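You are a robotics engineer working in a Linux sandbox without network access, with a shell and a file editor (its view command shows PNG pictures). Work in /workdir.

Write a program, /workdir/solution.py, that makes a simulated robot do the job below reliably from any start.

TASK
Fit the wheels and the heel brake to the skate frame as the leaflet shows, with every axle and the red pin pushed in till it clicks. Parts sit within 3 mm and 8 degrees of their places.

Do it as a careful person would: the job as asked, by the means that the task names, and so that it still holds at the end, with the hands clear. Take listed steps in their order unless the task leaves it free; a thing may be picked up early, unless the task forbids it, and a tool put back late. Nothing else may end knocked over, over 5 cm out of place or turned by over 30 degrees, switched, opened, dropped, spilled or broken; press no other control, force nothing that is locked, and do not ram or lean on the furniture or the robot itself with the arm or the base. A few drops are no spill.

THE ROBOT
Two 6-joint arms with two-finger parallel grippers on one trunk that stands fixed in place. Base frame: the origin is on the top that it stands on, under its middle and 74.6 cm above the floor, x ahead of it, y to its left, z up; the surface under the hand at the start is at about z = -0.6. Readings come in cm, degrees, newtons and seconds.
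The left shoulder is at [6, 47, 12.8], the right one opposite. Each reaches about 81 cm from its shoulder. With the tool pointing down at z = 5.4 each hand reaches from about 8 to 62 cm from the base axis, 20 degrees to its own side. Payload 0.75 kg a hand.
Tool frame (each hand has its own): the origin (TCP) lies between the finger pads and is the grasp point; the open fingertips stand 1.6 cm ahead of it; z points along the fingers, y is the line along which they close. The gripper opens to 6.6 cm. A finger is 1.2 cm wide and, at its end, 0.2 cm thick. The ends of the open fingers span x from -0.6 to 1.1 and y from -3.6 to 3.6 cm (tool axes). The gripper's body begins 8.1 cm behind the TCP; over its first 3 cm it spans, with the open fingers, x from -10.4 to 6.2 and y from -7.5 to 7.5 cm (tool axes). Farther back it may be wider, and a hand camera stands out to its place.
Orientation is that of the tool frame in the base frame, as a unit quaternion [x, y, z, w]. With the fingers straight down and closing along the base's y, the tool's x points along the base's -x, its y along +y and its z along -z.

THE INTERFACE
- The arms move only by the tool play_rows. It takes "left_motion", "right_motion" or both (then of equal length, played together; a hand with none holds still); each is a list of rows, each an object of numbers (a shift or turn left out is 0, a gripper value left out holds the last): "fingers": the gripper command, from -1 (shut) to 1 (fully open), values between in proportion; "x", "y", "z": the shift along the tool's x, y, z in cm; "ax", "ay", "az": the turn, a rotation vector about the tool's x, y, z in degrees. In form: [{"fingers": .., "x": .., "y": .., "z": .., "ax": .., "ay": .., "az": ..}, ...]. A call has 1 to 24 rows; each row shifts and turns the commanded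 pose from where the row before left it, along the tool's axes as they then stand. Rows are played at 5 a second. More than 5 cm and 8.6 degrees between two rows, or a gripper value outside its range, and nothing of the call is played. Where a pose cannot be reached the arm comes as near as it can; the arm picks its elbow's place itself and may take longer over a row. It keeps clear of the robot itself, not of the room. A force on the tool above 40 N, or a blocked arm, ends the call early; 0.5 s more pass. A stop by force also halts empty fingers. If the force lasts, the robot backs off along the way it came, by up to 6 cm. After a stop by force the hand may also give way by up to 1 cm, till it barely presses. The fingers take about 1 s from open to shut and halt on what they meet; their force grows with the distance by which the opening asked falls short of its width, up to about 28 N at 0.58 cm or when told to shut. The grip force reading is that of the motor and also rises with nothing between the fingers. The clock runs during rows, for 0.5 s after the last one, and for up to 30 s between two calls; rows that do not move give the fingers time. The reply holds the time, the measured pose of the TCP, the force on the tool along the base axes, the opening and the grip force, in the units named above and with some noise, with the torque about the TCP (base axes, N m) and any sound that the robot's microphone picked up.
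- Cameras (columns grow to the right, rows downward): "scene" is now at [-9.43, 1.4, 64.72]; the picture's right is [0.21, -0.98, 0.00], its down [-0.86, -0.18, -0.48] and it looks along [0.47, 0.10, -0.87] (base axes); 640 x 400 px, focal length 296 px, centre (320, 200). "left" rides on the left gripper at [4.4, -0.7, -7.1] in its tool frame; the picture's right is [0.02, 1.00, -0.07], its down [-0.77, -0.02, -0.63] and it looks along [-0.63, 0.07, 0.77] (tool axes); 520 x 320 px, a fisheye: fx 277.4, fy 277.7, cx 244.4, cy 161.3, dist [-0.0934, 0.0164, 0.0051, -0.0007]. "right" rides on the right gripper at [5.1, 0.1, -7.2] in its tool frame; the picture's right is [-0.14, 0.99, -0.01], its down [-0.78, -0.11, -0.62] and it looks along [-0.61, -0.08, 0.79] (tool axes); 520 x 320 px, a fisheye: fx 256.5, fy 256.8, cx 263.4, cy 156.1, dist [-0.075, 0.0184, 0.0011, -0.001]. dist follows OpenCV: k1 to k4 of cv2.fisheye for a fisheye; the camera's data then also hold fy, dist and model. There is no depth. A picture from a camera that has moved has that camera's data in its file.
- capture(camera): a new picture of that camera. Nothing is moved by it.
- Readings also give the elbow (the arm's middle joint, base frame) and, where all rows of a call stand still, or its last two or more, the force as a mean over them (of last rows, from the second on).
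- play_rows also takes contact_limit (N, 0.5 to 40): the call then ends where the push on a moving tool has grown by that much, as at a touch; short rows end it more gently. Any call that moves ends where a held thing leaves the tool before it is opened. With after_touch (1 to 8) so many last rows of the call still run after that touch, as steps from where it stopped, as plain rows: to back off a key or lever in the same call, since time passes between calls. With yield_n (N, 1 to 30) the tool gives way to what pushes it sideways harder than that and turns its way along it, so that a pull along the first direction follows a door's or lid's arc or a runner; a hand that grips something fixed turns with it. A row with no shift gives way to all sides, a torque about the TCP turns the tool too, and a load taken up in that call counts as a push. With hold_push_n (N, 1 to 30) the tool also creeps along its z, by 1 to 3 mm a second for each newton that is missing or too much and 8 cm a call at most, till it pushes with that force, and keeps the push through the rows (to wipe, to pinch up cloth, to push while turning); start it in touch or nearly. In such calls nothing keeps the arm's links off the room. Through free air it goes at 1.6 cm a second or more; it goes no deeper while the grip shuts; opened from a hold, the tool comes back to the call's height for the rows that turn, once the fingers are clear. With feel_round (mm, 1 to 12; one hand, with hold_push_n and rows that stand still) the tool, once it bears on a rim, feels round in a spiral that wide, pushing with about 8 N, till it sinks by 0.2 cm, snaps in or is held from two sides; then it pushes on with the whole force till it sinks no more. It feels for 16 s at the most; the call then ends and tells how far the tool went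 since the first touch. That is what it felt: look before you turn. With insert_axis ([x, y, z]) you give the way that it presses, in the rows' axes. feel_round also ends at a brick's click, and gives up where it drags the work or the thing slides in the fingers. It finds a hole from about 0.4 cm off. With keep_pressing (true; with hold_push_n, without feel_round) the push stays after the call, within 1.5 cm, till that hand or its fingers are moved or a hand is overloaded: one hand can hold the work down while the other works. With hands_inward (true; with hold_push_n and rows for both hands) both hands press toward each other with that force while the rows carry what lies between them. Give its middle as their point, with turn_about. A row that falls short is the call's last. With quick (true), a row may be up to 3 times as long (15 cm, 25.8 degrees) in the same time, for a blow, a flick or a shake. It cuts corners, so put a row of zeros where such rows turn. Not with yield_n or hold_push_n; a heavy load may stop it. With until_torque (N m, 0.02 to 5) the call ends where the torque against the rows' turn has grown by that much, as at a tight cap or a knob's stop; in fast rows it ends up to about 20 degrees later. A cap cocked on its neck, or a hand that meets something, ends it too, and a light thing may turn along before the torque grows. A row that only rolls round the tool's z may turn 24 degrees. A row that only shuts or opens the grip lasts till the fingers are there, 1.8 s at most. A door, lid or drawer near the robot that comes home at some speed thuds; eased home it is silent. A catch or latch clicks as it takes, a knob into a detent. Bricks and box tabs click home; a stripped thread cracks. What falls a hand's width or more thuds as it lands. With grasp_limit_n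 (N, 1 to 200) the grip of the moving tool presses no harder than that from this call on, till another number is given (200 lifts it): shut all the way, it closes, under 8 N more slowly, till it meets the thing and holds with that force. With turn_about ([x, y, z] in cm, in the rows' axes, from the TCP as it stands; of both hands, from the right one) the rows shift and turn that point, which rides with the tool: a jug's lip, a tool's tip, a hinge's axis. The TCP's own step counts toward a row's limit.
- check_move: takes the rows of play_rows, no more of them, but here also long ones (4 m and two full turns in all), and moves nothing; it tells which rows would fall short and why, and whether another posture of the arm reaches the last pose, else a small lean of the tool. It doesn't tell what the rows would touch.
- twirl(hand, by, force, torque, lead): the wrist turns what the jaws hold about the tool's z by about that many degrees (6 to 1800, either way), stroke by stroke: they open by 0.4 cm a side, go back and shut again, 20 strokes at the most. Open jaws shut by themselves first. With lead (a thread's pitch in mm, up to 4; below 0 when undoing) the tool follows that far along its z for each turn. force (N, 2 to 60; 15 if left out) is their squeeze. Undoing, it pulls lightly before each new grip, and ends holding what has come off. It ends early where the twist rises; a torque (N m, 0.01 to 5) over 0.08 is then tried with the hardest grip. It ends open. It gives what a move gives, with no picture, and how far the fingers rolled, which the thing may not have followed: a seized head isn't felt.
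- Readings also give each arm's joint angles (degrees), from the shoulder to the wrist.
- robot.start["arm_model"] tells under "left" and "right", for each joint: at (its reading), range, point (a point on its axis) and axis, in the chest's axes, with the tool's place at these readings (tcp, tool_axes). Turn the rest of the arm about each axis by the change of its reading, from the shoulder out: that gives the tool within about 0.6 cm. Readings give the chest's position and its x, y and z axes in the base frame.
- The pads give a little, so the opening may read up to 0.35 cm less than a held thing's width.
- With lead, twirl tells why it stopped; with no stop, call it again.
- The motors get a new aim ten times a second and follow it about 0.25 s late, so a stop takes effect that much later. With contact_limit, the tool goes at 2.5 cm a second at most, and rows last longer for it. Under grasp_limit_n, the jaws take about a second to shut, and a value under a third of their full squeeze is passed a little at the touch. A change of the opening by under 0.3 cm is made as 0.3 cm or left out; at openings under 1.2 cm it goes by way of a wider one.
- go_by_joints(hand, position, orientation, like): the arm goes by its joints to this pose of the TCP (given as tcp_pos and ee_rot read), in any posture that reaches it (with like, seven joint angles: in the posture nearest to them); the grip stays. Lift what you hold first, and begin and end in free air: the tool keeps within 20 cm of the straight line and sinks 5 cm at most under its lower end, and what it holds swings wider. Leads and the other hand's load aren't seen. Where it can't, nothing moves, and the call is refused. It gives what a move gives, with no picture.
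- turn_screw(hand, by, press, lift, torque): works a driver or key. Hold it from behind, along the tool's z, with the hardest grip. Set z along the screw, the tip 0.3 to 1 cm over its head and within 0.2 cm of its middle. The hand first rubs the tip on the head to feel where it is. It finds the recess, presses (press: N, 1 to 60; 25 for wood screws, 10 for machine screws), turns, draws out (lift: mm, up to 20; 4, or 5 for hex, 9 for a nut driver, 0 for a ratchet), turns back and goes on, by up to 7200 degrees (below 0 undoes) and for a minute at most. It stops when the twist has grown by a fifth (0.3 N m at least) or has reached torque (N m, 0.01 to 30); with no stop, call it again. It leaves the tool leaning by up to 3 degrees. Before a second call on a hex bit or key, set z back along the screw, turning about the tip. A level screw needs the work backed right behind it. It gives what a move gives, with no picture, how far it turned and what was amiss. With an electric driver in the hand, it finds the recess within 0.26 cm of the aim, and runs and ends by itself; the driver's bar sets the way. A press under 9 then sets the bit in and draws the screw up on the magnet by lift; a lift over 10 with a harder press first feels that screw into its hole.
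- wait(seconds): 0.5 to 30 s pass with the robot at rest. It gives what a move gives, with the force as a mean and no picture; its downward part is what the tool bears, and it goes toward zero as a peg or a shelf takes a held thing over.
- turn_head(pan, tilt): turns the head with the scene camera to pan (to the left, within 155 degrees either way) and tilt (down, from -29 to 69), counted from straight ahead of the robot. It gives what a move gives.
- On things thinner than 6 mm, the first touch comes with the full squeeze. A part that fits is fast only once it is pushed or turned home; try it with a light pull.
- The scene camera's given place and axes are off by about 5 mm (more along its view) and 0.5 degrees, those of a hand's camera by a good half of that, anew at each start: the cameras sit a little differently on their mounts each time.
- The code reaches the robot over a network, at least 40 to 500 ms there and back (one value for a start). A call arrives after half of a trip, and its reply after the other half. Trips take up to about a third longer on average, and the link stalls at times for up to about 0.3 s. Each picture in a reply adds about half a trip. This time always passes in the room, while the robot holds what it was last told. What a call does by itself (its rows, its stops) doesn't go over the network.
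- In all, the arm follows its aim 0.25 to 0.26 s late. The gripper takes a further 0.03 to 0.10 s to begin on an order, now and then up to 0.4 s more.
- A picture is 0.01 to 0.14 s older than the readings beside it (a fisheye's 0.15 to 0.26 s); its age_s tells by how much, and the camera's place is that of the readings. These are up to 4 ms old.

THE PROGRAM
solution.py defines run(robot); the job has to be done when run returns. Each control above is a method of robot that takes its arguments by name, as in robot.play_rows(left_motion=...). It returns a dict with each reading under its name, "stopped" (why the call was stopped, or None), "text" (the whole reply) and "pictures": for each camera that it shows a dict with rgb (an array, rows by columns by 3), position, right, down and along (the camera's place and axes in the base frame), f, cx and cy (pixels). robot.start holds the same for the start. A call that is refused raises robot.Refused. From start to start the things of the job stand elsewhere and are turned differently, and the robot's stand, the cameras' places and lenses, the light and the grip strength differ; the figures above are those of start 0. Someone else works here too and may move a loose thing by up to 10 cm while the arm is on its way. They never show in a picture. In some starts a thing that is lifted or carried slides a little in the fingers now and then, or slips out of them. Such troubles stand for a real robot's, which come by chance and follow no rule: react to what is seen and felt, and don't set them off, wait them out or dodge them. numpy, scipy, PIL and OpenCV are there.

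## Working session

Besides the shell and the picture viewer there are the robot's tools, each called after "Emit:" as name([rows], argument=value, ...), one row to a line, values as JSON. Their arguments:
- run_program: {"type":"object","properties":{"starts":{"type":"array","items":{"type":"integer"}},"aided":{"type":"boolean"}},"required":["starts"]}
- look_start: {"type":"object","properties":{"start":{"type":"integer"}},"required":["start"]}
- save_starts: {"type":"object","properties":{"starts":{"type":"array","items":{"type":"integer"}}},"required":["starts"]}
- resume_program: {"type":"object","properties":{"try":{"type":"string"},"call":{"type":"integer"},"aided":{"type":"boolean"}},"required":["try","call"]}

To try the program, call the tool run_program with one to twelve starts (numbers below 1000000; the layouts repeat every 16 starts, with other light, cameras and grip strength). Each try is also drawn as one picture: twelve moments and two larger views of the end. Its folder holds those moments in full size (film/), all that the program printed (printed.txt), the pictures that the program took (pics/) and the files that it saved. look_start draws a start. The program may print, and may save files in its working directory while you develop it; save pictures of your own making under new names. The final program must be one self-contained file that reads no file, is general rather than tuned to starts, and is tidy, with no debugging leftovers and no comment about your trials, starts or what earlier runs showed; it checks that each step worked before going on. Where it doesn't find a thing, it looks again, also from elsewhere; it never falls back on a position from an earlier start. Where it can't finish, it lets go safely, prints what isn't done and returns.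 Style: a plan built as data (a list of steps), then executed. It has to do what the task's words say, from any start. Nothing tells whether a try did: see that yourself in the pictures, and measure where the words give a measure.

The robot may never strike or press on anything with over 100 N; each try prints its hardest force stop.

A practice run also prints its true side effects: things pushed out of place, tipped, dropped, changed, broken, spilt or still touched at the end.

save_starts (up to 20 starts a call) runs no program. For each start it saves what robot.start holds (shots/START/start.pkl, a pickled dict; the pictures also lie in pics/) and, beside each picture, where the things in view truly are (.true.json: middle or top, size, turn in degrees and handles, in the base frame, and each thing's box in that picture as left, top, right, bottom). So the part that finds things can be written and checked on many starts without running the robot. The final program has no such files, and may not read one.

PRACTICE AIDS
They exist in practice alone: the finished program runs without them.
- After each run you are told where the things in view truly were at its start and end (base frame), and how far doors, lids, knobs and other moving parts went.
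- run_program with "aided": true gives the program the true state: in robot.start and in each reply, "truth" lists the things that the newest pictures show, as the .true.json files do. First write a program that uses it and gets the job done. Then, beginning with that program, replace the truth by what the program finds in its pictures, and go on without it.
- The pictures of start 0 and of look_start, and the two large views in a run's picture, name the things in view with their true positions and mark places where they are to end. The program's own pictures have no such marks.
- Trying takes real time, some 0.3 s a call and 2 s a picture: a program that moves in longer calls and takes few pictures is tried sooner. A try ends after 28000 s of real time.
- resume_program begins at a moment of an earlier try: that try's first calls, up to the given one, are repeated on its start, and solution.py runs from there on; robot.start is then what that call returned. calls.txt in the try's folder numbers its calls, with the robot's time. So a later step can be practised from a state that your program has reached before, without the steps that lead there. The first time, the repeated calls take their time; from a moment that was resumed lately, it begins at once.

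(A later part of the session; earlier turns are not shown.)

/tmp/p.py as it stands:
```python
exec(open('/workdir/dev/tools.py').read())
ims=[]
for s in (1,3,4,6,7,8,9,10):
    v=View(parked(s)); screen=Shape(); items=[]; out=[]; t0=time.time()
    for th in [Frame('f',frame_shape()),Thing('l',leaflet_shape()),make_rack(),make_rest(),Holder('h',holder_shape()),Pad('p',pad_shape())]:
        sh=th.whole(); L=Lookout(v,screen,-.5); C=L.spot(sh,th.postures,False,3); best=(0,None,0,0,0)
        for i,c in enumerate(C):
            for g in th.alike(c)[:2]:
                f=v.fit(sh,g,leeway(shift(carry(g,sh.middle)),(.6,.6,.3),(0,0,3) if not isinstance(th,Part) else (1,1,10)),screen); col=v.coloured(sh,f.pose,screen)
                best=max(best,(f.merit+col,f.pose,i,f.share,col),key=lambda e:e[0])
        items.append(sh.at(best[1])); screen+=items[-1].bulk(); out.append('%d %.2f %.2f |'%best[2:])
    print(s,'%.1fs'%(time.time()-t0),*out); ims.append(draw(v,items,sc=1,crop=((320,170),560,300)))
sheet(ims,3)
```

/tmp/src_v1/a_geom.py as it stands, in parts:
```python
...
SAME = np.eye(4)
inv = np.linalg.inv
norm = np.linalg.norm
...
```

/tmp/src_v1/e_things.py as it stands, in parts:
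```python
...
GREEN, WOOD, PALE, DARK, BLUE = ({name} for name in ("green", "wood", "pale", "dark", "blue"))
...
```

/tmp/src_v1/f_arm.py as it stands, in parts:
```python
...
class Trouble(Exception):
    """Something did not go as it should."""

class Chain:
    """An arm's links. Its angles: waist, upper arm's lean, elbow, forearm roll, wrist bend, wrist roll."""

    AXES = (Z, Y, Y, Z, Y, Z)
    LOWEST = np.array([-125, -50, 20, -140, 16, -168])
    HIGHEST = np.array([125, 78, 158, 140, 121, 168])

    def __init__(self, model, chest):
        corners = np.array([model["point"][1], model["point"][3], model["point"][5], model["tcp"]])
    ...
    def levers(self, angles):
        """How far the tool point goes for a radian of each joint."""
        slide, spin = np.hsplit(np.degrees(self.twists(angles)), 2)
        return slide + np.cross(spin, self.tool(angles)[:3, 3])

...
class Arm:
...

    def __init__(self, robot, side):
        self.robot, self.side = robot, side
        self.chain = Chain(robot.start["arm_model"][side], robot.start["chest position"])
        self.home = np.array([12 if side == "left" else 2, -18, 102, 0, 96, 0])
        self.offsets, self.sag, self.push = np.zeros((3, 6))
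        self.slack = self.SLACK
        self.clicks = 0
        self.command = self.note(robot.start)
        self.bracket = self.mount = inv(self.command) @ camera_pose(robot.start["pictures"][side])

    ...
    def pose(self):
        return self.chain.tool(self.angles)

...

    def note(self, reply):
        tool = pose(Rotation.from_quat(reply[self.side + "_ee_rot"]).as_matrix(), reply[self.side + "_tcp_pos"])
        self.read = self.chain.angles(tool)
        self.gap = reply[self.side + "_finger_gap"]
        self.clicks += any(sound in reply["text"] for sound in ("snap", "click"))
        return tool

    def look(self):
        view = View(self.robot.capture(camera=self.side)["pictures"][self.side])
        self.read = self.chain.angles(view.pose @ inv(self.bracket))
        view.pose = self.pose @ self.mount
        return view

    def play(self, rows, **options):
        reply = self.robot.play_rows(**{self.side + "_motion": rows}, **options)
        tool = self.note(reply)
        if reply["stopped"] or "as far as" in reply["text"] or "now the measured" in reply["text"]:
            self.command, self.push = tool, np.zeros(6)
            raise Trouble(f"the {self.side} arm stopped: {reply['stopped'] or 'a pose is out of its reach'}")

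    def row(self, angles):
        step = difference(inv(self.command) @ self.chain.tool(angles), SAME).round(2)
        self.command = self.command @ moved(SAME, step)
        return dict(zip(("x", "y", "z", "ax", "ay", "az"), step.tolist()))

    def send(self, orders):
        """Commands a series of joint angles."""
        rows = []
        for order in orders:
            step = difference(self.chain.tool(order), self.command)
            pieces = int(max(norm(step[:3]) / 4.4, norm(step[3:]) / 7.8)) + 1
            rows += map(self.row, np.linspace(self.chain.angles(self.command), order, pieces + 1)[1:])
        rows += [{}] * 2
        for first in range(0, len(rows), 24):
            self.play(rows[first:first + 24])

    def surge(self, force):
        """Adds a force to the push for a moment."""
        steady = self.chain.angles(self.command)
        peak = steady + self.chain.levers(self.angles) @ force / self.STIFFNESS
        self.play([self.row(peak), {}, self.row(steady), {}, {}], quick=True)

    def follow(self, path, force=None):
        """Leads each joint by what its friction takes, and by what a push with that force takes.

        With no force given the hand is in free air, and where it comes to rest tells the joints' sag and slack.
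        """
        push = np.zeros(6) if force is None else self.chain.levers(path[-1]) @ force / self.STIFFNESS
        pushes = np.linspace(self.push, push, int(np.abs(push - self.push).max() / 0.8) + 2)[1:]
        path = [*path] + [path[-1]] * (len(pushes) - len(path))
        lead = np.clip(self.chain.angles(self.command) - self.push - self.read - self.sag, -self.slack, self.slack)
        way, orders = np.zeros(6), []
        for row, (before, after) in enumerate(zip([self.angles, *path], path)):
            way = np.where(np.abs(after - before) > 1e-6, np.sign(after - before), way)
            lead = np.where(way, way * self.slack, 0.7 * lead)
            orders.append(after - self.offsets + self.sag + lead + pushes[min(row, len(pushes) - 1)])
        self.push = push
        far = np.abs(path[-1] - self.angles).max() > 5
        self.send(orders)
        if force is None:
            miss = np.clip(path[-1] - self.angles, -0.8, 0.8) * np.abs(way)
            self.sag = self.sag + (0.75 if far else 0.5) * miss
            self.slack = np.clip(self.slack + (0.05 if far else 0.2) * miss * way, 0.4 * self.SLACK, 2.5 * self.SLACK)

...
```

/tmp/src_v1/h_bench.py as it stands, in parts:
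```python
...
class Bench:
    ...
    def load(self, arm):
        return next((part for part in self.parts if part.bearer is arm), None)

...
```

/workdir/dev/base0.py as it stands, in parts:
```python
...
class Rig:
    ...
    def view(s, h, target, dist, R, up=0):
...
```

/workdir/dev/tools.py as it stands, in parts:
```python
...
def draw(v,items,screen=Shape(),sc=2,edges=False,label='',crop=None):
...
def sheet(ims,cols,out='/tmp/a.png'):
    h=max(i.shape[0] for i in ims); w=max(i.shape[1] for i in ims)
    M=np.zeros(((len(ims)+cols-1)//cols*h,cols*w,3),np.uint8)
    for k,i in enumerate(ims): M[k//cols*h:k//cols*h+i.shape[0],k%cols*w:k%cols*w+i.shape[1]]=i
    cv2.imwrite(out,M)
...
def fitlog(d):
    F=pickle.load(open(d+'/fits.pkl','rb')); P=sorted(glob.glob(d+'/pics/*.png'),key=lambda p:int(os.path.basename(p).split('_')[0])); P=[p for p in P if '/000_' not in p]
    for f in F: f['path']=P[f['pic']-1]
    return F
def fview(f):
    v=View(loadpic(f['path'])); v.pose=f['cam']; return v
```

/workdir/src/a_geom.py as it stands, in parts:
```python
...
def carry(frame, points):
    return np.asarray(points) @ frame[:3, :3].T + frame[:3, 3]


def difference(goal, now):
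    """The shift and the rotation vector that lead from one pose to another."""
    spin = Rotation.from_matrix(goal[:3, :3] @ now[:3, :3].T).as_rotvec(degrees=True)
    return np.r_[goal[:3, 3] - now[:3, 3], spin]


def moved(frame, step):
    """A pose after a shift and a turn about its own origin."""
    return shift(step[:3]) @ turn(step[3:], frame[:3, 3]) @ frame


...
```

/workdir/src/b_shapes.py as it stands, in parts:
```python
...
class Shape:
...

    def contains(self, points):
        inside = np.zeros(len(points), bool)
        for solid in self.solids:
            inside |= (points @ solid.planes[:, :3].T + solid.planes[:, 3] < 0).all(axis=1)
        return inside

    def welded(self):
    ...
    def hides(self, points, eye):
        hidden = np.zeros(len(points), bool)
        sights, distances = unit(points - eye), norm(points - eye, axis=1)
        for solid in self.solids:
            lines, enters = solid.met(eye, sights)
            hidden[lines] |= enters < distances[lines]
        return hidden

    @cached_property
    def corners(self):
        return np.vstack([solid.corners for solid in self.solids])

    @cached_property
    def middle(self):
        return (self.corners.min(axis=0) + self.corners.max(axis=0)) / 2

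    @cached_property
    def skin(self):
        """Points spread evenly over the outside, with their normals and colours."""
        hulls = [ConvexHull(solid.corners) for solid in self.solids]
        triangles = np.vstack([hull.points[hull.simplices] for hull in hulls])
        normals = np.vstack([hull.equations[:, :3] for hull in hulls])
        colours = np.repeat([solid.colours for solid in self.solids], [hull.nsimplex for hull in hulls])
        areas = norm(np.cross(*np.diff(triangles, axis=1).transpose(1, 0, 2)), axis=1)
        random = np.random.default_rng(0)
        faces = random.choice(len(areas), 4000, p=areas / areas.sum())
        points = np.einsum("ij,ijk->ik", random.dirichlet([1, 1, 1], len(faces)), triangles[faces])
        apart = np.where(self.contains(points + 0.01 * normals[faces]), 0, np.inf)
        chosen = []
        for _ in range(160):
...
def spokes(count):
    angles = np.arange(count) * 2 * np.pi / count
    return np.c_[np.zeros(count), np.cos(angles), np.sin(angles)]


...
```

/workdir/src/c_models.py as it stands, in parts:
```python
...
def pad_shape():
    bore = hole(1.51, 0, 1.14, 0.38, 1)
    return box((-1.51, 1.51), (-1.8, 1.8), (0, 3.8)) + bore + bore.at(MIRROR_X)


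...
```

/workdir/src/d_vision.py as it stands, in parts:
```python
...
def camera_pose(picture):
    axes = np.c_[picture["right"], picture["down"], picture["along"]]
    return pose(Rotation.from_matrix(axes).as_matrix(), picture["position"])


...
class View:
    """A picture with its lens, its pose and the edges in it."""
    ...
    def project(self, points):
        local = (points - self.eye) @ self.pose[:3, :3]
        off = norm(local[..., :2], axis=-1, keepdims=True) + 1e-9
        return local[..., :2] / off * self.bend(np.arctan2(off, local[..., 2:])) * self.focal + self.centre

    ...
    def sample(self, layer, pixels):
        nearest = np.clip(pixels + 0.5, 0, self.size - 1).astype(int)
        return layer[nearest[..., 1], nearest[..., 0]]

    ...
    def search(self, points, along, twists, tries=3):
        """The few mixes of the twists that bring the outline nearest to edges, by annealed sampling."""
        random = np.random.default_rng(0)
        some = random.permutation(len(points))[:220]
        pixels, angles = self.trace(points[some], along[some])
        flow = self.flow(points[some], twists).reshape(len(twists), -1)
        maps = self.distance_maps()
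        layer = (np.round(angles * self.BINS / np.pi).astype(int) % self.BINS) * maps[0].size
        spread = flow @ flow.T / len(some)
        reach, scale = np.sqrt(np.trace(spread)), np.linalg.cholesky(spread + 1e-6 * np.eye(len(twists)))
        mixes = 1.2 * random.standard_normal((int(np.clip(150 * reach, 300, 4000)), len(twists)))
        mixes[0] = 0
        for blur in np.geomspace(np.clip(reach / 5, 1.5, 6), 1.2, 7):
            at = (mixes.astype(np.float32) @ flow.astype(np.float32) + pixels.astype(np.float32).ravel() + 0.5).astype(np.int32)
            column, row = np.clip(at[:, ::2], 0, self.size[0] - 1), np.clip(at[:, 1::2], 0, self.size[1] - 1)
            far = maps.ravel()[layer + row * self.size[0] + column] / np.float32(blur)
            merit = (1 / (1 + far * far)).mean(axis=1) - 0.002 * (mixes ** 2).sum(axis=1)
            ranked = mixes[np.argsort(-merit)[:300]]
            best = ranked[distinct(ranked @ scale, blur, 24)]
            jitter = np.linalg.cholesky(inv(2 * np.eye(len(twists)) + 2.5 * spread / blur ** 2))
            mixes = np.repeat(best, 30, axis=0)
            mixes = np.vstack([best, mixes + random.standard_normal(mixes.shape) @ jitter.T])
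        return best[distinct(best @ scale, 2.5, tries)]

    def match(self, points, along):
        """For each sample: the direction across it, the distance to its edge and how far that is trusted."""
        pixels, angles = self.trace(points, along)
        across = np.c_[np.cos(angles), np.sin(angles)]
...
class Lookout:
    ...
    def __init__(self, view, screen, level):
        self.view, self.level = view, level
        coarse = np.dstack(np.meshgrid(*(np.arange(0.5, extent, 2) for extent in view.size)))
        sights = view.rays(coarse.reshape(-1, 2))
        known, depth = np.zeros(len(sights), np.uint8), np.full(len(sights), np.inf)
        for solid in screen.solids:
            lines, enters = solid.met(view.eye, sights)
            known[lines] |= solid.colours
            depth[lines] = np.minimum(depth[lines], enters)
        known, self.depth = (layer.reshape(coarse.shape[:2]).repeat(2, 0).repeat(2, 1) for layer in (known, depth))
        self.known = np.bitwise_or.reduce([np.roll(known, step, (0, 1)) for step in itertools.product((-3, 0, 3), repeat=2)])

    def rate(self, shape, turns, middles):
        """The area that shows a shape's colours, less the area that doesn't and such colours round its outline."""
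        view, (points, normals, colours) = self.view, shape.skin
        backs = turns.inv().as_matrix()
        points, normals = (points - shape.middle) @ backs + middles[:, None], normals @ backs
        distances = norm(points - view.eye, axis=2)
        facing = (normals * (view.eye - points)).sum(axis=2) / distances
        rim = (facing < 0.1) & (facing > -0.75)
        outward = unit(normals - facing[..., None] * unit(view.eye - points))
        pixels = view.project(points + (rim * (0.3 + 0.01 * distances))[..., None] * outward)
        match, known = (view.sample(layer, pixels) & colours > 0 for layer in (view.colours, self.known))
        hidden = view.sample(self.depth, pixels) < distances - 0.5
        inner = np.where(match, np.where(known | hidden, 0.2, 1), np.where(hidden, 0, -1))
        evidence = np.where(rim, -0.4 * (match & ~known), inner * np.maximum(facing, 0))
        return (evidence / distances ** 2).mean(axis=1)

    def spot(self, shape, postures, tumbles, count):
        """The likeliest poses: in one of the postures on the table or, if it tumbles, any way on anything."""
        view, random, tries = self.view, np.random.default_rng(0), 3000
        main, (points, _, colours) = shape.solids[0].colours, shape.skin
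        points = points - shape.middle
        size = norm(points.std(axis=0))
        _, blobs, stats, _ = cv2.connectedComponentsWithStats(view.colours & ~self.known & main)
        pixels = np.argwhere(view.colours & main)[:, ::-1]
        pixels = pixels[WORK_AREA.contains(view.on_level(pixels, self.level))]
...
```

```bash
cd /workdir; diff /tmp/src_v1/d_vision.py src/d_vision.py | grep '^<' | head -120; sed -n 1,200p /tmp/src_v1/e_things.py; ls runs | tail -30
```

```text
< TINTS = {"pale": (0, 0), "green": (-0.23, -0.1), "wood": (0.21, -0.35), "orange": (0.58, -0.75),
<          "gold": (0.18, -1.0), "red": (0.8, -0.1), "blue": (-0.4, 0.4)}
< def colour_masks(rgb):
<     """Which pixels have which colour, going by the logarithms of red and blue over green."""
<     masks = {name: nearest == index for index, name in enumerate(TINTS)}
<     table = np.median(light[masks["green"]] if masks["green"].any() else light)
<     masks["dark"] = masks["pale"] & (light < table - 0.05)
<     masks["pale"] &= ~masks["dark"]
<     return masks
<         self.masks = colour_masks(self.rgb)
<         local = (points - self.pose[:3, 3]) @ self.pose[:3, :3]
<         rays, eye = self.rays(pixels), self.pose[:3, 3]
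<         return eye + rays * (height - eye[2]) / np.minimum(rays[..., 2:], -1e-3)
<     def mask(self, colours):
<         mask = np.any([self.masks[name] for name in colours], axis=0) & self.lit
<         mask[[0, -1]] = mask[:, [0, -1]] = False
<         return mask
< 
<     def coloured(self, colours, points, screen=Shape()):
<         """The share of the points that show in one of the colours; hidden ones count half."""
<         hits = self.sample(self.mask(colours), self.project(points))
<         return np.where(screen.hides(points, self.pose[:3, 3]), 0.5, hits).mean()
< 
<     def spot(self, marks, level, screen, count):
<         """Standing poses at which a thing's marks fall on their colours, the best first."""
<         random = np.random.default_rng(0)
<         coarse = np.dstack(np.meshgrid(*(np.arange(1.5, extent, 4) for extent in self.size)))
<         hidden = screen.hides(self.on_level(coarse.reshape(-1, 2), level), self.pose[:3, 3])
<         hidden = cv2.resize(hidden.reshape(coarse.shape[:2]).astype(np.float32), tuple(self.size)) > 0.5
<         layers = [np.where(hidden, 0.3 + 0.4 * self.mask(colours), self.mask(colours)) for colours, _ in marks]
<         pixels, points = np.argwhere(layers[0] == 1)[:, ::-1], marks[0][1]
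<         pixels = pixels[WORK_AREA.contains(self.on_level(pixels, level))]
<         if len(pixels) < 4:
<             return []
<         pixels, keys = random.choice(pixels, 5000), random.choice(points, 5000)
<         flat = np.array([1, 1j, 0])
<         size = np.abs(points @ flat).mean() + 1
<         yaws = random.uniform(-np.pi, np.pi, len(keys))
<         places = self.on_level(pixels, level + keys[:, 2:]) @ flat - keys @ flat * np.exp(1j * yaws)
<         for jitter in (1.2, 0.8, 0.5, 0.3, 0.2):
<             spins = np.exp(1j * yaws)
<             score = np.ones(len(places))
<             for layer, (_, points) in zip(layers, marks):
<                 at = places[:, None] + np.outer(spins, points @ flat)
<                 at = np.dstack(np.broadcast_arrays(at.real, at.imag, level + points[:, 2]))
<                 score *= 0.1 + self.sample(layer, self.project(at)).mean(axis=1)
<             ranked = np.c_[places.real, places.imag, spins.real, spins.imag][np.argsort(-score)[:500]]
<             best = self.distinct(ranked, np.diag([1, 1, size, size]) ** 2, 0.5 * size, 20)
<             noise = jitter * random.standard_normal((3, 50, len(best)))
<             noise[:, 0] = 0
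<             places = (best[:, 0] + noise[0] + 1j * (best[:, 1] + noise[1])).ravel()
<             yaws = (np.arctan2(best[:, 3], best[:, 2]) + noise[2] / size).ravel()
<         return [standing((x, y, level), heading(facing)) for x, y, *facing in best[:count]]
<         eye = self.pose[:3, 3]
<         sight = unit(point - eye)
<         keep = keep[~(shape.bulk() + screen.bulk()).hides(point[keep] + 0.03 * normal[keep], eye)]
<         reach = np.sqrt(np.trace(spread))
<             best = self.distinct(ranked, spread, blur, 24)
<         return self.distinct(best, spread, 2.5, tries)
< 
<     @staticmethod
<     def distinct(ranked, spread, apart, count):
<         chosen = []
<         while len(ranked) and len(chosen) < count:
<             chosen.append(ranked[0])
<             gaps = ranked - ranked[0]
<             ranked = ranked[((gaps @ spread) * gaps).sum(axis=1) > apart ** 2]
<         return np.array(chosen)
# ---------------------------------------------------------------- what is known of each thing

DOWN = turn(180 * Y)
FINGERTIP = np.array([0.3, 0, 1.4])
HALF_TURNS = [SAME, turn(180 * Z)]
ROLLS = [turn(angle * X) for angle in range(0, 360, 10)]
GREEN, WOOD, PALE, DARK, BLUE = ({name} for name in ("green", "wood", "pale", "dark", "blue"))
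ORANGE, GOLD, RED = {"orange", "gold", "red"}, {"gold", "orange"}, {"red", "orange"}
ANY_COLOUR = {*TINTS, "dark"}


class Thing:
    """A shape with coloured marks, the ways it can lie on a table, and its pose on whatever bears it."""

    postures = [SAME]
    lookalikes = [SAME]
    contents = ()

    def __init__(self, name, shape, marks):
        self.name, self.shape, self.marks = name, shape, marks
        self.bearer = self.local = None
        self.seen_close = False

    @property
    def pose(self):
        return self.bearer.pose @ self.local

    @property
    def found(self):
        return self.bearer is not None and (not isinstance(self.bearer, Thing) or self.bearer.found)

    def whole(self):
        """The shape to look for."""
        return self.shape

    def put(self, frame, bearer=None):
        self.bearer = bearer or self.bearer
        self.local = inv(self.bearer.pose) @ frame

    def lying(self, frame, level=0):
        """The pose, raised or lowered till the thing rests at that level."""
        return shift(Z * (level - carry(frame, self.shape.samples[:, 0])[:, 2].min())) @ frame


class Stand(Thing):
    """A thing with parts in its slots."""

    lookalikes = HALF_TURNS

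    def __init__(self, name, shape, marks, slots, parts):
        super().__init__(name, shape, marks)
        self.slots, self.parts = slots, parts
        for part, slot in zip(parts, slots):
            part.bearer, part.local = self, slot

    @property
    def contents(self):
        return [part for part in self.parts if part.bearer is self]

    def whole(self):
        return self.shape + join(part.shape.at(part.local) for part in self.contents)

    def sort(self, view):
        """Tells by their colours which part is in which slot."""
        shares = [[view.coloured(part.marks[0][0], carry(self.pose @ slot, part.marks[0][1])) for slot in self.slots]
                  for part in self.contents]
        for part, index in zip(self.contents, linear_sum_assignment(shares, maximize=True)[1]):
            part.local = self.slots[index]


class Grip:
    """The tool's pose on a part, the part's width there, and how much less this grip is liked."""

    def __init__(self, point, yaw, pitch, width, cost=0):
        self.pose = standing(point, yaw) @ turn(-pitch * Y) @ DOWN @ shift(-FINGERTIP)
        self.width, self.cost = width, cost


class Part(Thing):
    """A thing to fit. It comes to its seat along its way: through free air, then through tight places.

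    Both are given as distances from the seat. Its twins are the turns that leave it the same.
    """

    way = -Z
    twins = [SAME]
    clicks = False
    clicked = fitted = False


class Wheel(Part):
    twins = [roll @ half for roll in ROLLS for half in HALF_TURNS]
    free, tight = (6.0, 2.4), (1.2, 0)

    def __init__(self, name, colours, radius):
        tread = spokes(12) * (radius - 0.6)
        around = np.vstack([spokes(12) * (radius + 1.5) + side * X for side in (-1.5, 1.5)])
        super().__init__(name, wheel_shape(radius), [(colours, tread), (ANY_COLOUR - colours, around)])
        self.postures = [self.lying(UPRIGHT), self.lying(SAME)]
        chord = np.sqrt(radius ** 2 - 3.25 ** 2) + 0.55
        self.grips = [Grip((0, 0, 2.2), 90, 0, 2.38)]
        self.grips += [Grip((0.005 * pitch, 0, chord), 0, pitch, 6.3, 10) for pitch in (-75, -60, -45, 45, 60, 75)]


class Pin(Part):
    way = X
    twins = ROLLS
    clicks = True
    presses = [roll @ Grip((-2.2, 0, -0.15), 0, pitch, 0).pose for roll in ROLLS for pitch in (30, 45)]

    def __init__(self, name, colours, head, shaft, length):
        marks = [(colours, grid((-1.2, -0.8, -0.4), (-0.3, 0.3), 0)),
                 (PALE | DARK, grid(np.linspace(0.7, length - 0.5, 6), 0, 0)),
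                 (GREEN | WOOD, grid((-2.5, -1, 0.5, 2, 3.5), (-1.6, 1.6), 0))]
        super().__init__(name, pin_shape(head, shaft, length), marks)
        self.postures = [self.lying(turn(Y * np.degrees((head - shaft) / length))), self.lying(SAME)]
        self.grips = [Grip((-back, 0, -0.1), 0, pitch, 2 * head, cost) for back, pitch, cost in
                      ((1.2, 0, 3), (1.05, 12, 1.5), (1.0, 25, 0), (1.0, 35, 0.3), (1.0, 45, 1))]
        self.free, self.tight = (length + 2, length + 0.4), (length - 0.7, length - 1.6)


class Holder(Part):
    grips = [Grip((0, 0.8, 2.1), yaw, pitch, 4.6, cost)
             for yaw, cost in ((90, 0), (-90, 4)) for pitch in range(-40, 51, 10)]
    free, tight = (5.6, 2.7), (1.7, 0.6, 0)

    def __init__(self):
        body = np.vstack([grid((-1.8, 1.8), (-1.8, 1.8), (0.5, 3.2)), grid((-2.15, 2.15), (3, 4.3, 5.6, 7.2), 2)])
        around = np.vstack([grid((-4.5, 4.5), (-2, 1, 4, 7), 2), grid((-2, 0, 2), (-4.5, 9), 2), grid(0, (4, 5, 6, 7), 2)])
        super().__init__("brake holder", holder_shape(), [(BLUE, body), (ANY_COLOUR - BLUE, around)])
        self.postures = [self.lying(turn(vector)) for vector in (ORIGIN, 90 * Y, -90 * Y, 180 * Y, 90 * X)]


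class Pad(Part):
    twins = HALF_TURNS
    lookalikes = [turn(yaw * Z) for yaw in range(0, 180, 30)]
    grips = [Grip((0, 0, 2.9), yaw, pitch, 3.02 if yaw % 180 else 3.6)
             for yaw in (0, 90) for pitch in range(-40, 51, 10)]
    free, tight = (4.0, 2.5), (1.5, 0)

    def __init__(self):
        around = carry(shift(0, 0, 1.9) @ UPRIGHT, spokes(16) * 4)
        super().__init__("brake pad", pad_shape(), [(DARK, grid((-1.2, 0, 1.2), (-1.4, 0, 1.4), (0.4, 3.4))), (GREEN, around)])


def make_frame():
    along = np.linspace(-18, 13, 12)
    board = np.vstack([grid(-3.2, np.linspace(-20.2, 16.2, 12), 1.2), grid((-2, 0), (-20.4, 16.2), 1.2)])
    around = np.vstack([grid((-5.2, 9), along[::2], 0), grid((-3, -1, 1), (-22.5, 19), 0)])
    return Thing("skate frame", frame_shape(), [(WOOD, board), (PALE, grid((-1.7, 1.5), along, 4.2)), (GREEN, around)])


def make_leaflet():
    sheet = np.vstack([grid(0.58 * z, np.linspace(-20, 20, 7), z) for z in (0.9, 4, 9)])
    beside = np.vstack([grid(0.58 * z, (-22.5, 22.5), z) for z in (0, 2, 4)])
    return Thing("leaflet", leaflet_shape(), [(PALE, sheet), (GREEN, grid(-1.2, np.linspace(-20, 20, 9), 0)), (GREEN, beside)])


def make_rack():
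    tops = np.vstack([carry(slot, grid(0, (-1.5, 0, 1.5), 2.6)) for slot in RACK_SLOTS])
    rim = np.vstack([grid((-5.2, 5.2), np.linspace(-8.5, 8.5, 5), 2.2), grid((-2, 0, 2), (-8.5, 8.5), 2.2)])
    around = np.vstack([grid((-8, 8), (-8, -4, 0, 4, 8), 1.2), grid((-4, 0, 4), (-11, 11), 1.2)])
    wheels = [Wheel(*data) for data in [("white wheel", PALE, 3.6), ("orange wheel", ORANGE, 3.8)] * 2]
    return Stand("wheel rack", rack_shape(), [(WOOD, rim), (ORANGE, tops), (PALE, tops), (GREEN, around)], RACK_SLOTS, wheels)


def make_rest():
    wood = grid((-3, 0, 3), (-9.5, -6, -2, 2, 6, 9.5), 1)
    around = np.vstack([grid((-5, 5), (-8, -4, 0, 4, 8), 0.6), grid((-2.5, 0, 2.5), (-11.5, 11.5), 0.6)])
    pins = [Pin("gold axle", GOLD, 0.78, 0.37, 4.12) for _ in range(3)]
    pins += [Pin("black axle", DARK, 0.78, 0.37, 4.84), Pin("red pin", RED, 0.67, 0.25, 4.84)]
    return Stand("axle rest", rest_shape(), [(WOOD, wood), (GREEN, around)], REST_SLOTS, pins)


002_start3
003_start0
004_start2
005_start2
006_start1
006_start10
006_start4
006_start6
006_start8
007_start3
007_start7
007_start9
008_start3
009_start3
010_start3
012_start0
012_start6
013_start6
014_start6
015_start4
015_start6
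015_start7
016_start6
017_start1
017_start2
017_start4
017_start8
```

View /workdir/start0/pics/000_scene.png

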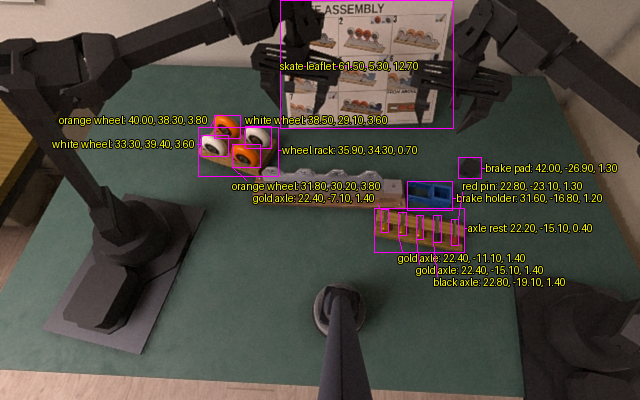

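```bash
cd /workdir; python - <<'E'
s=open('src/d_vision.py').read()
a=s.index('    def rate(self, shape, turns, middles):'); b=s.index('    def spot(self, shape, postures')
s=s[:a]+'''    def rate(self, shape, turns, middles):
        """The area that shows a shape's colours less the area that doesn't, as far as it stands out all round."""
        view, (points, normals, colours) = self.view, shape.skin
        backs = turns.inv().as_matrix()
        points, normals = (points - shape.middle) @ backs + middles[:, None], normals @ backs
        distances, pixels = norm(points - view.eye, axis=2), view.project(points)
        areas = np.maximum((normals * (view.eye - points)).sum(axis=2), 0) / distances ** 3
        match, known = (view.sample(layer, pixels) & colours > 0 for layer in (view.colours, self.known))
        hidden = view.sample(self.depth, pixels) < distances - 0.5
        evidence = np.where(match, np.where(known | hidden, 0.2, 1), np.where(hidden, 0, -1))
        ways = spokes(12)[:, 1:]
        corners = np.take_along_axis(pixels, np.argmax(pixels @ ways.T, axis=1)[..., None], 1)
        corners += ways * (2.5 + 0.5 * view.focal / distances[:, :1, None])
        sides = np.roll(corners, 1, axis=1) - corners
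        plain = np.mean([view.sample(self.plain, corners + part * sides) for part in (0.17, 0.5, 0.83)], axis=0)
        return (evidence * areas).mean(axis=1) * (0.05 + np.average(plain, 1, norm(sides, axis=2)) ** 2)

'''+s[b:]
s=s.replace('''itertools.product((-3, 0, 3), repeat=2)])
''','''itertools.product((-3, 0, 3), repeat=2)])
        self.plain = view.colours & (self.known | GREEN) > 0
''').replace('return best\n\n\n\nclass Lookout','return best\n\n\nclass Lookout')
open('src/d_vision.py','w').write(s)
E
python /tmp/p.py
```

```text
1 4.2s 0 0.66 0.91 | 0 0.97 0.99 | 0 0.70 0.85 | 0 0.69 0.94 | 0 0.64 0.98 | 1 0.39 0.69 |
3 3.9s 0 0.63 0.85 | 2 0.93 1.00 | 0 0.80 0.88 | 0 0.65 0.90 | 0 0.66 0.99 | 2 0.77 0.74 |
4 4.0s 0 0.66 0.87 | 0 0.99 1.00 | 0 0.72 0.88 | 0 0.63 0.82 | 0 0.73 0.96 | 0 0.59 0.67 |
6 4.1s 0 0.66 0.85 | 0 0.98 1.00 | 0 0.73 0.91 | 0 0.72 0.92 | 0 0.70 0.96 | 0 0.74 0.87 |
7 4.0s 0 0.65 0.84 | 0 0.97 1.00 | 0 0.71 0.89 | 0 0.68 0.95 | 0 0.64 0.97 | 0 0.72 0.76 |
8 4.0s 0 0.67 0.83 | 0 0.98 1.00 | 0 0.72 0.86 | 0 0.68 0.87 | 2 0.67 0.97 | 1 0.60 0.76 |
9 3.3s 0 0.67 0.83 | 0 0.98 1.00 | 0 0.75 0.89 | 0 0.69 0.87 | 0 0.66 0.97 | 0 0.63 0.74 |
10 3.6s 0 0.67 0.82 | 0 0.95 1.00 | 0 0.80 0.86 | 0 0.63 0.86 | 0 0.72 0.98 | 1 0.65 0.66 |
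```

View /tmp/a.png

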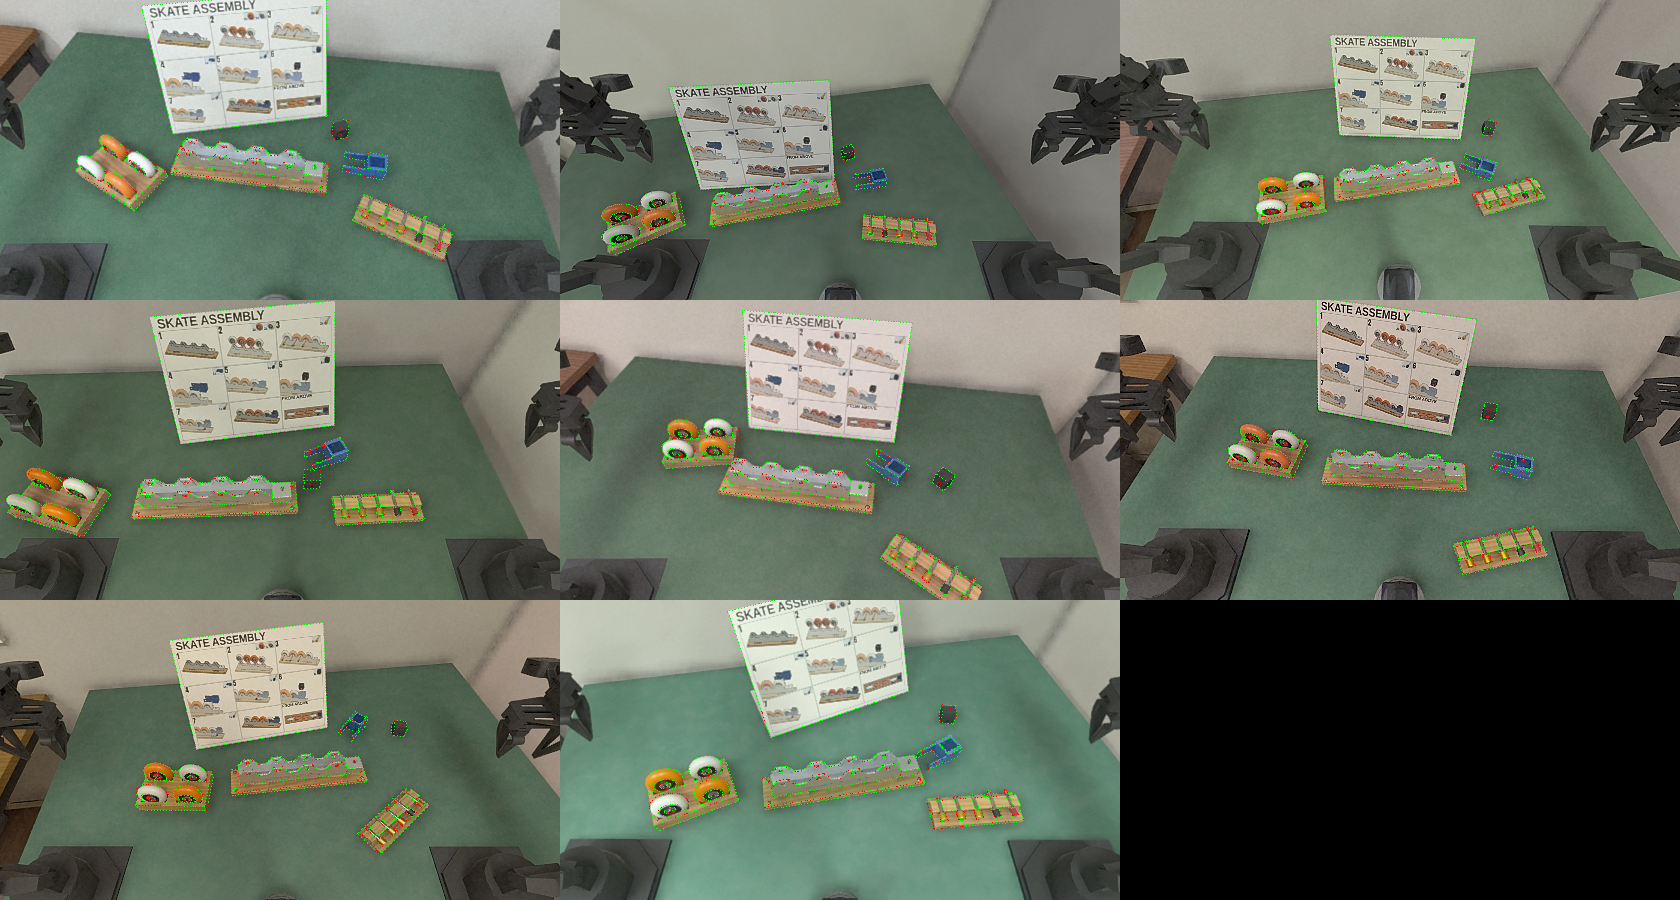

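```bash
cd /workdir; python - <<'E'
import json
for s in range(32):
    T=json.load(open(f'shots/{s}/pics/000_scene.true.json'))['things']
    print(s,[(t['name'][6:],t['tilt'],t['size'],round(t['yaw'])) for t in T if t['name'].startswith('brake')])
E
grep -n "=====" runs/017_start1/trace.txt; sed -n '/red pin/,$p' runs/017_start1/trace.txt | cut -c1-170
```

```text
0 [('holder', 90, [9.9, 3.7, 4.6], -91), ('pad', 90, [3.6, 3.8, 3.0], -109)]
1 [('holder', 90, [9.9, 3.7, 4.6], -100), ('pad', 90, [3.6, 3.8, 3.0], -69)]
2 [('holder', 90, [9.9, 3.7, 4.6], -138), ('pad', 90, [3.6, 3.8, 3.0], -106)]
3 [('holder', 90, [9.9, 3.7, 4.6], -78), ('pad', 90, [3.6, 3.8, 3.0], -63)]
4 [('holder', 90, [9.9, 3.7, 4.6], -114), ('pad', 90, [3.6, 3.8, 3.0], -94)]
5 [('holder', 90, [9.9, 3.7, 4.6], -88), ('pad', 90, [3.6, 3.8, 3.0], -91)]
6 [('holder', 90, [9.9, 3.7, 4.6], -66), ('pad', 90, [3.6, 3.8, 3.0], -88)]
7 [('holder', 90, [9.9, 3.7, 4.6], -130), ('pad', 90, [3.6, 3.8, 3.0], -142)]
8 [('holder', 90, [9.9, 3.7, 4.6], -106), ('pad', 90, [3.6, 3.8, 3.0], -101)]
9 [('holder', 90, [9.9, 3.7, 4.6], -37), ('pad', 90, [3.6, 3.8, 3.0], -89)]
10 [('holder', 90, [9.9, 3.7, 4.6], -60), ('pad', 90, [3.6, 3.8, 3.0], -92)]
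11 [('holder', 90, [9.9, 3.7, 4.6], -113), ('pad', 90, [3.6, 3.8, 3.0], -109)]
12 [('holder', 90, [9.9, 3.7, 4.6], -108), ('pad', 90, [3.6, 3.8, 3.0], -43)]
13 [('holder', 90, [9.9, 3.7, 4.6], -90), ('pad', 90, [3.6, 3.8, 3.0], -104)]
14 [('holder', 90, [9.9, 3.7, 4.6], -105), ('pad', 90, [3.6, 3.8, 3.0], -134)]
15 [('holder', 90, [9.9, 3.7, 4.6], -123), ('pad', 90, [3.6, 3.8, 3.0], -54)]
16 [('holder', 90, [9.9, 3.7, 4.6], -91), ('pad', 90, [3.6, 3.8, 3.0], -109)]
17 [('holder', 90, [9.9, 3.7, 4.6], -100), ('pad', 90, [3.6, 3.8, 3.0], -69)]
18 [('holder', 90, [9.9, 3.7, 4.6], -138), ('pad', 90, [3.6, 3.8, 3.0], -106)]
19 [('holder', 90, [9.9, 3.7, 4.6], -78), ('pad', 90, [3.6, 3.8, 3.0], -63)]
20 [('holder', 90, [9.9, 3.7, 4.6], -114), ('pad', 90, [3.6, 3.8, 3.0], -94)]
21 [('holder', 90, [9.9, 3.7, 4.6], -88), ('pad', 90, [3.6, 3.8, 3.0], -91)]
22 [('holder', 90, [9.9, 3.7, 4.6], -66), ('pad', 90, [3.6, 3.8, 3.0], -88)]
23 [('holder', 90, [9.9, 3.7, 4.6], -130), ('pad', 90, [3.6, 3.8, 3.0], -142)]
24 [('holder', 90, [9.9, 3.7, 4.6], -106), ('pad', 90, [3.6, 3.8, 3.0], -101)]
25 [('holder', 90, [9.9, 3.7, 4.6], -37), ('pad', 90, [3.6, 3.8, 3.0], -89)]
26 [('holder', 90, [9.9, 3.7, 4.6], -60), ('pad', 90, [3.6, 3.8, 3.0], -92)]
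27 [('holder', 90, [9.9, 3.7, 4.6], -113), ('pad', 90, [3.6, 3.8, 3.0], -109)]
28 [('holder', 90, [9.9, 3.7, 4.6], -108), ('pad', 90, [3.6, 3.8, 3.0], -43)]
29 [('holder', 90, [9.9, 3.7, 4.6], -90), ('pad', 90, [3.6, 3.8, 3.0], -104)]
30 [('holder', 90, [9.9, 3.7, 4.6], -105), ('pad', 90, [3.6, 3.8, 3.0], -134)]
31 [('holder', 90, [9.9, 3.7, 4.6], -123), ('pad', 90, [3.6, 3.8, 3.0], -54)]
36:  21  carry_out ======== white wheel into place 4 t=62 cpu=7
90:  50  carry_out ======== orange wheel into place 3 t=118 cpu=12
139:  76  carry_out ======== orange wheel into place 2 t=167 cpu=16
188: 103  carry_out ======== white wheel into place 1 t=217 cpu=19
237: 131  carry_out ======== gold axle through wheel 1 t=268 cpu=22
324: 193  carry_out ======== gold axle through wheel 2 t=398 cpu=29
406: 253  carry_out ======== gold axle through wheel 3 t=522 cpu=34
476: 303  carry_out ======== brake holder onto the heel t=622 cpu=38
534: 340  carry_out ======== black axle through the holder and wheel 4 t=686 cpu=42
617: 405  carry_out ======== brake pad into the holder t=811 cpu=46
673: 438  carry_out ======== red pin through the holder and the pad t=871 cpu=49
 438  carry_out ======== red pin through the holder and the pad t=871 cpu=49
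 438   choose: right [ 15.4 -34.9   1. ] tilt pick 16 place 12 width 1.3
 438   grasp []
 440    travel: right q [ 78 -10 131 -10  72 109] at [ 12.6 -32.    8.2]
 441     fit#273 refit share 0.86 seen 486 mix 1.0
 441     fit#274 refit share 0.78 seen 63 mix 0.8
 441    locate: red pin 15.18 -35.12 0.87 est-true -0.26 -0.14 -0.26 yaw -0.3 tilt 90
 442    settle: miss 0.09 0.06 -0.04 0.26 -0.21 -0.26
 443     fit#275 refit share 0.86 seen 486 mix 0.4
 443     fit#276 refit share 0.80 seen 73 mix 0.4
 443    locate: red pin 15.24 -35.12 0.87 est-true -0.20 -0.11 -0.26 yaw 0.4 tilt 90
 445    settle: miss 0.11 -0.05 0.02 -0.35 0.31 -0.15
 446     fit#277 refit share 0.83 seen 379 mix 0.2
 446     fit#278 refit share 0.83 seen 80 mix 0.6
 446    locate: red pin 15.28 -35.17 0.84 est-true -0.16 -0.17 -0.27 yaw -0.2 tilt 90
 447    settle: miss 0.04 -0.01 0.08 -0.29 -0.05 0.03
 448    set_gap: 0.00 -> 1.27 (33 N)
 449    slide: miss -0.20 -0.21 -0.03 force 0 read [0.68, -0.63, -4.06]
 450     fit#279 <genexpr> share 0.86 seen 70 mix 1.6
 450     fit#280 <genexpr> share 0.86 seen 69 mix 0.4
 450    check_hold: at -11.42 -27.98 -1.32 -9.74 1.96 -19.07 | hand -0.05 0.00 0.01 -0.08 0.11 -0.40 gap 1.27 est-true -0.22 -0.15 -0.29 yaw 0.2 tilt 90
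 451   travel: right q [ 73  28  88 -14  64  88] at [22.4 -8.4  7.2]
 452   fit#281 update share 0.81 seen 218 mix 1.3
 452   fit#282 refit share 0.78 seen 71 mix 1.0
 452    fit#283 <genexpr> share 0.78 seen 62 mix 0.7
 452    fit#284 <genexpr> share 0.80 seen 68 mix 0.3
 452   check_hold: at -7.13 -0.21 -0.40 -0.92 0.29 0.52 | hand -0.05 0.00 0.02 -0.18 0.26 -0.85 gap 1.27 est-true -0.23 0.06 -0.16 yaw 0.9 tilt 90
 454   settle: miss 0.05 0.07 0.09 -0.04 0.15 -0.07
 455   fit#285 update share 0.83 seen 275 mix 0.5
 455   fit#286 refit share 0.88 seen 58 mix 0.5
 455    fit#287 <genexpr> share 0.80 seen 62 mix 0.1
 455    fit#288 <genexpr> share 0.80 seen 67 mix 0.1
 455   check_hold: at -5.24 0.02 0.06 -0.12 0.07 -0.09 | hand -0.05 -0.00 0.01 -0.18 0.31 -0.83 gap 1.27 est-true -0.22 0.07 -0.17 yaw 0.3 tilt 90
 455   settle: miss 0.00 0.02 0.06 -0.11 0.09 -0.09
 455   advance [4.14]
 456    slide: miss -0.25 -0.08 -0.12 force 0 read [-3.41, -5.34, -0.08]
 457    fit#289 update share 0.84 seen 296 mix 0.6
 457    fit#290 refit share 0.85 seen 55 mix 1.2
 457     fit#291 <genexpr> share 0.77 seen 56 mix 0.2
 457     fit#292 <genexpr> share 0.78 seen 54 mix 0.2
 457    check_hold: at -4.42 -0.10 -0.18 -0.21 0.20 0.14 | hand -0.05 -0.00 0.02 -0.16 0.43 -0.75 gap 1.27 est-true -0.19 0.05 -0.16 yaw 0.5 tilt 90
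 458    slide: miss 0.09 -0.03 0.02 force 1 read [0.15, 4.39, -4.29]
 459    fit#293 update share 0.83 seen 330 mix 0.3
 459    fit#294 refit share 0.54 seen 23 mix 1.6
 459     fit#295 <genexpr> share 0.78 seen 55 mix 0.2
 459     fit#296 <genexpr> share 0.79 seen 52 mix 0.4
 459    check_hold: at -4.11 -0.06 -0.04 0.36 -0.01 -0.06 | hand -0.06 -0.01 0.02 -0.16 0.49 -0.71 gap 1.27 est-true -0.23 0.02 -0.15 yaw 0.3 tilt 90
 459   advance [3.2399999999999998]
 460    slide: miss -0.29 -0.06 -0.11 force 0 read [-3.55, -5.98, -0.4]
 461    fit#297 update share 0.86 seen 336 mix 0.5
 461    fit#298 refit share 0.82 seen 47 mix 1.3
 461     fit#299 <genexpr> share 0.82 seen 53 mix 0.2
 461     fit#300 <genexpr> share 0.82 seen 52 mix 0.1
 461    check_hold: at -3.49 -0.08 -0.11 -0.05 0.27 0.29 | hand -0.06 -0.00 0.02 -0.18 0.58 -0.81 gap 1.27 est-true -0.16 0.04 -0.17 yaw 0.7 tilt 90
 462   slide: miss -2.16 0.19 -0.18 force 0 read [-11.88, -6.44, 2.46]
 463   slide: miss -1.75 0.23 -0.19 force 2 read [-10.93, -5.28, 2.11]
 464   slide: miss -1.74 0.21 -0.20 force 4 read [-14.22, -5.88, 2.47]
 465   slide: miss -1.71 0.20 -0.20 force 6 read [-14.58, -3.42, 2.85]
 465   release []
 467    slide: miss -0.28 -0.13 -0.07 force 0 read [0.17, -0.11, -3.87]
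 469     fit#301 update share 0.74 seen 354 mix 0.7
 469     fit#302 refit share 0.79 seen 57 mix 0.9
 469    inspect: at -2.15 0.02 -0.15 0.02 -0.42 -0.51 est-true -0.23 0.09 -0.09 yaw -1.1 tilt 91
 469   press_home []
 470    travel: right q [ 78  29  90 -34  63 103] at [24.3 -8.3  7.7]
 471    fit#303 update share 0.83 seen 364 mix 1.5
 472    set_gap: 0.00 -> 0.00 (24 N)
 473    settle: miss -0.03 -0.02 0.11 -0.19 -0.23 -0.00
 473    push_home []
 474     slide: miss -1.99 0.32 -0.40 force 2 read [-12.15, -4.98, 0.18]
 475     slide: miss -1.81 0.25 -0.46 force 5 read [-12.63, 0.3, -0.6]
 476     slide: miss -1.73 0.22 -0.47 force 8 read [-15.71, -2.43, -1.29]
 477     slide: miss -0.95 -0.05 -0.52 force 11 read [-15.56, -0.57, -2.82]
 478        !! heard: snap
 478     slide: miss 0.28 -0.65 -0.45 force 14 read [-13.12, 3.64, -6.27]
 479     slide: miss -0.03 -0.02 -0.04 force 0 read [1.19, 3.88, -0.73]
 480    slide: miss 0.02 -0.25 0.06 force 0 read [1.96, 7.26, -1.79]
 482     fit#304 update share 0.81 seen 347 mix 0.7
 482     fit#305 refit share 0.40 seen 17 mix 3.2
 482    inspect: at -2.15 0.02 -0.15 0.02 -0.42 -0.51 est-true -2.44 0.07 -0.20 yaw -1.1 tilt 90
 482  END t=958 cpu=53
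```

```bash
cd /workdir; python - <<'E'
import re
def sub(path,old,new):
    s=open(path).read(); assert s.count(old)==1,(path,old,s.count(old)); open(path,'w').write(s.replace(old,new))
sub('src/b_shapes.py','''    def contains(self, points):
        inside = np.zeros(len(points), bool)
        for solid in self.solids:
            inside |= (points @ solid.planes[:, :3].T + solid.planes[:, 3] < 0).all(axis=1)
        return inside
''','''    @cached_property
    def planes(self):
        """All the solids' planes, and where each solid's begin."""
        counts = [len(solid.planes) for solid in self.solids]
        return np.vstack([solid.planes for solid in self.solids]), np.cumsum(counts) - counts

    def distance(self, points):
        """How far outside each point is at the least."""
        planes, firsts = self.planes
        return np.maximum.reduceat(points @ planes[:, :3].T + planes[:, 3], firsts, axis=-1).min(axis=-1)

    def contains(self, points):
        return self.distance(points) < 0
''')
s=open('src/f_arm.py').read()
a=s.index('    def note(self, reply):'); b=s.index('    def follow(self, path')
s=s[:a]+'''    def note(self, reply):
        tool = pose(Rotation.from_quat(reply[self.side + "_ee_rot"]).as_matrix(), reply[self.side + "_tcp_pos"])
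        self.read = self.chain.angles(tool)
        self.gap = reply[self.side + "_finger_gap"]
        return tool

    def look(self):
        view = self.link.view(self.side)
        self.read = self.chain.angles(view.pose @ inv(self.bracket))
        view.pose = self.pose @ self.mount
        return view

    def play(self, rows, **options):
        reply = self.link.call("play_rows", **{self.side + "_motion": rows}, **options)
        tool = self.note(reply)
        if reply["stopped"] or "as far as" in reply["text"] or "now the measured" in reply["text"]:
            self.command, self.push = tool, np.zeros(6)
            raise Trouble(f"the {self.side} arm stopped: {reply['stopped'] or 'a pose is out of its reach'}")

    def order(self, postures, **options):
        """Plays one row for each set of joint angles."""
        command, rows = self.command, []
        for angles in postures:
            step = difference(inv(command) @ self.chain.tool(angles), SAME).round(2)
            command = command @ moved(SAME, step)
            rows.append(dict(zip(("x", "y", "z", "ax", "ay", "az"), step.tolist())))
        self.play(rows, **options)
        self.command = command

    def send(self, path):
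        """Commands a series of joint angles, and gives the arm time to come to rest."""
        postures = []
        for before, after in zip([self.chain.angles(self.command), *path], path):
            step = difference(self.chain.tool(after), self.chain.tool(before))
            pieces = int(max(norm(step[:3]) / 4.4, norm(step[3:]) / 7.8)) + 1
            postures.extend(np.linspace(before, after, pieces + 1)[1:])
        postures += [path[-1]] * 2
        for first in range(0, len(postures), 24):
            self.order(postures[first:first + 24])

    def surge(self, force):
        """Adds a force to the push for a moment."""
        steady = self.chain.angles(self.command)
        peak = steady + self.chain.levers(self.angles) @ force / self.STIFFNESS
        self.order([peak] * 2 + [steady] * 3, quick=True)

'''+s[b:]
s=s.replace('''    def __init__(self, robot, side):
        self.robot, self.side = robot, side
        self.chain = Chain(robot.start["arm_model"][side], robot.start["chest position"])''','''    def __init__(self, link, side):
        self.link, self.side = link, side
        self.chain = Chain(link.start["arm_model"][side], link.start["chest position"])''')
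s=s.replace('''        self.clicks = 0
        self.command = self.note(robot.start)
        self.bracket = self.mount = inv(self.command) @ camera_pose(robot.start["pictures"][side])''','''        self.command = self.note(link.start)
        self.bracket = self.mount = inv(self.command) @ camera_pose(link.start["pictures"][side])''')
s=s.replace('''class Chain:''','''class Link:
    """Passes calls on to the robot, and counts the clicks that it hears."""

    def __init__(self, robot):
        self.robot, self.start, self.clicks = robot, robot.start, 0

    def call(self, control, **arguments):
        try:
            reply = getattr(self.robot, control)(**arguments)
        except self.robot.Refused as refusal:
            raise Trouble(f"the robot refused: {refusal}") from refusal
        self.clicks += any(sound in reply["text"] for sound in ("snap", "click"))
        return reply

    def view(self, camera):
        return View(self.call("capture", camera=camera)["pictures"][camera])


class Chain:''')
open('src/f_arm.py','w').write(s)
E
cat > dev/sub.py <<'E'
def sub(path,old,new):
    path='/workdir/'+path; s=open(path).read(); assert s.count(old)==1,(path,old[:80],s.count(old)); open(path,'w').write(s.replace(old,new))
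def between(path,a,b,new):
    path='/workdir/'+path; s=open(path).read(); i=s.index(a); j=s.index(b,i) if b else len(s); open(path,'w').write(s[:i]+new+s[j:])
E
python - <<'E'
exec(open('/workdir/dev/tools.py').read())
ims=[]
for d in ('017_start1','017_start2','017_start8','015_start7'):
    d='/workdir/runs/'+d; F=fitlog(d); n=len(pad_shape().samples)
    L=[f for f in F if len(f['shape'][0])==n]
    seen=set()
    for f in L:
        if f['path'] in seen: continue
        seen.add(f['path']); v=fview(f); c=v.project(carry(f['pose'],(0,0,1.9)))
        v.rgb=np.clip(v.rgb*1.8,0,255)
        if len(seen) in (1,2,5): ims.append(draw(v,[],sc=2,crop=(c,170,170),label=os.path.basename(f['path'])))
sheet(ims,4)
E
```

```text
(no output)
```

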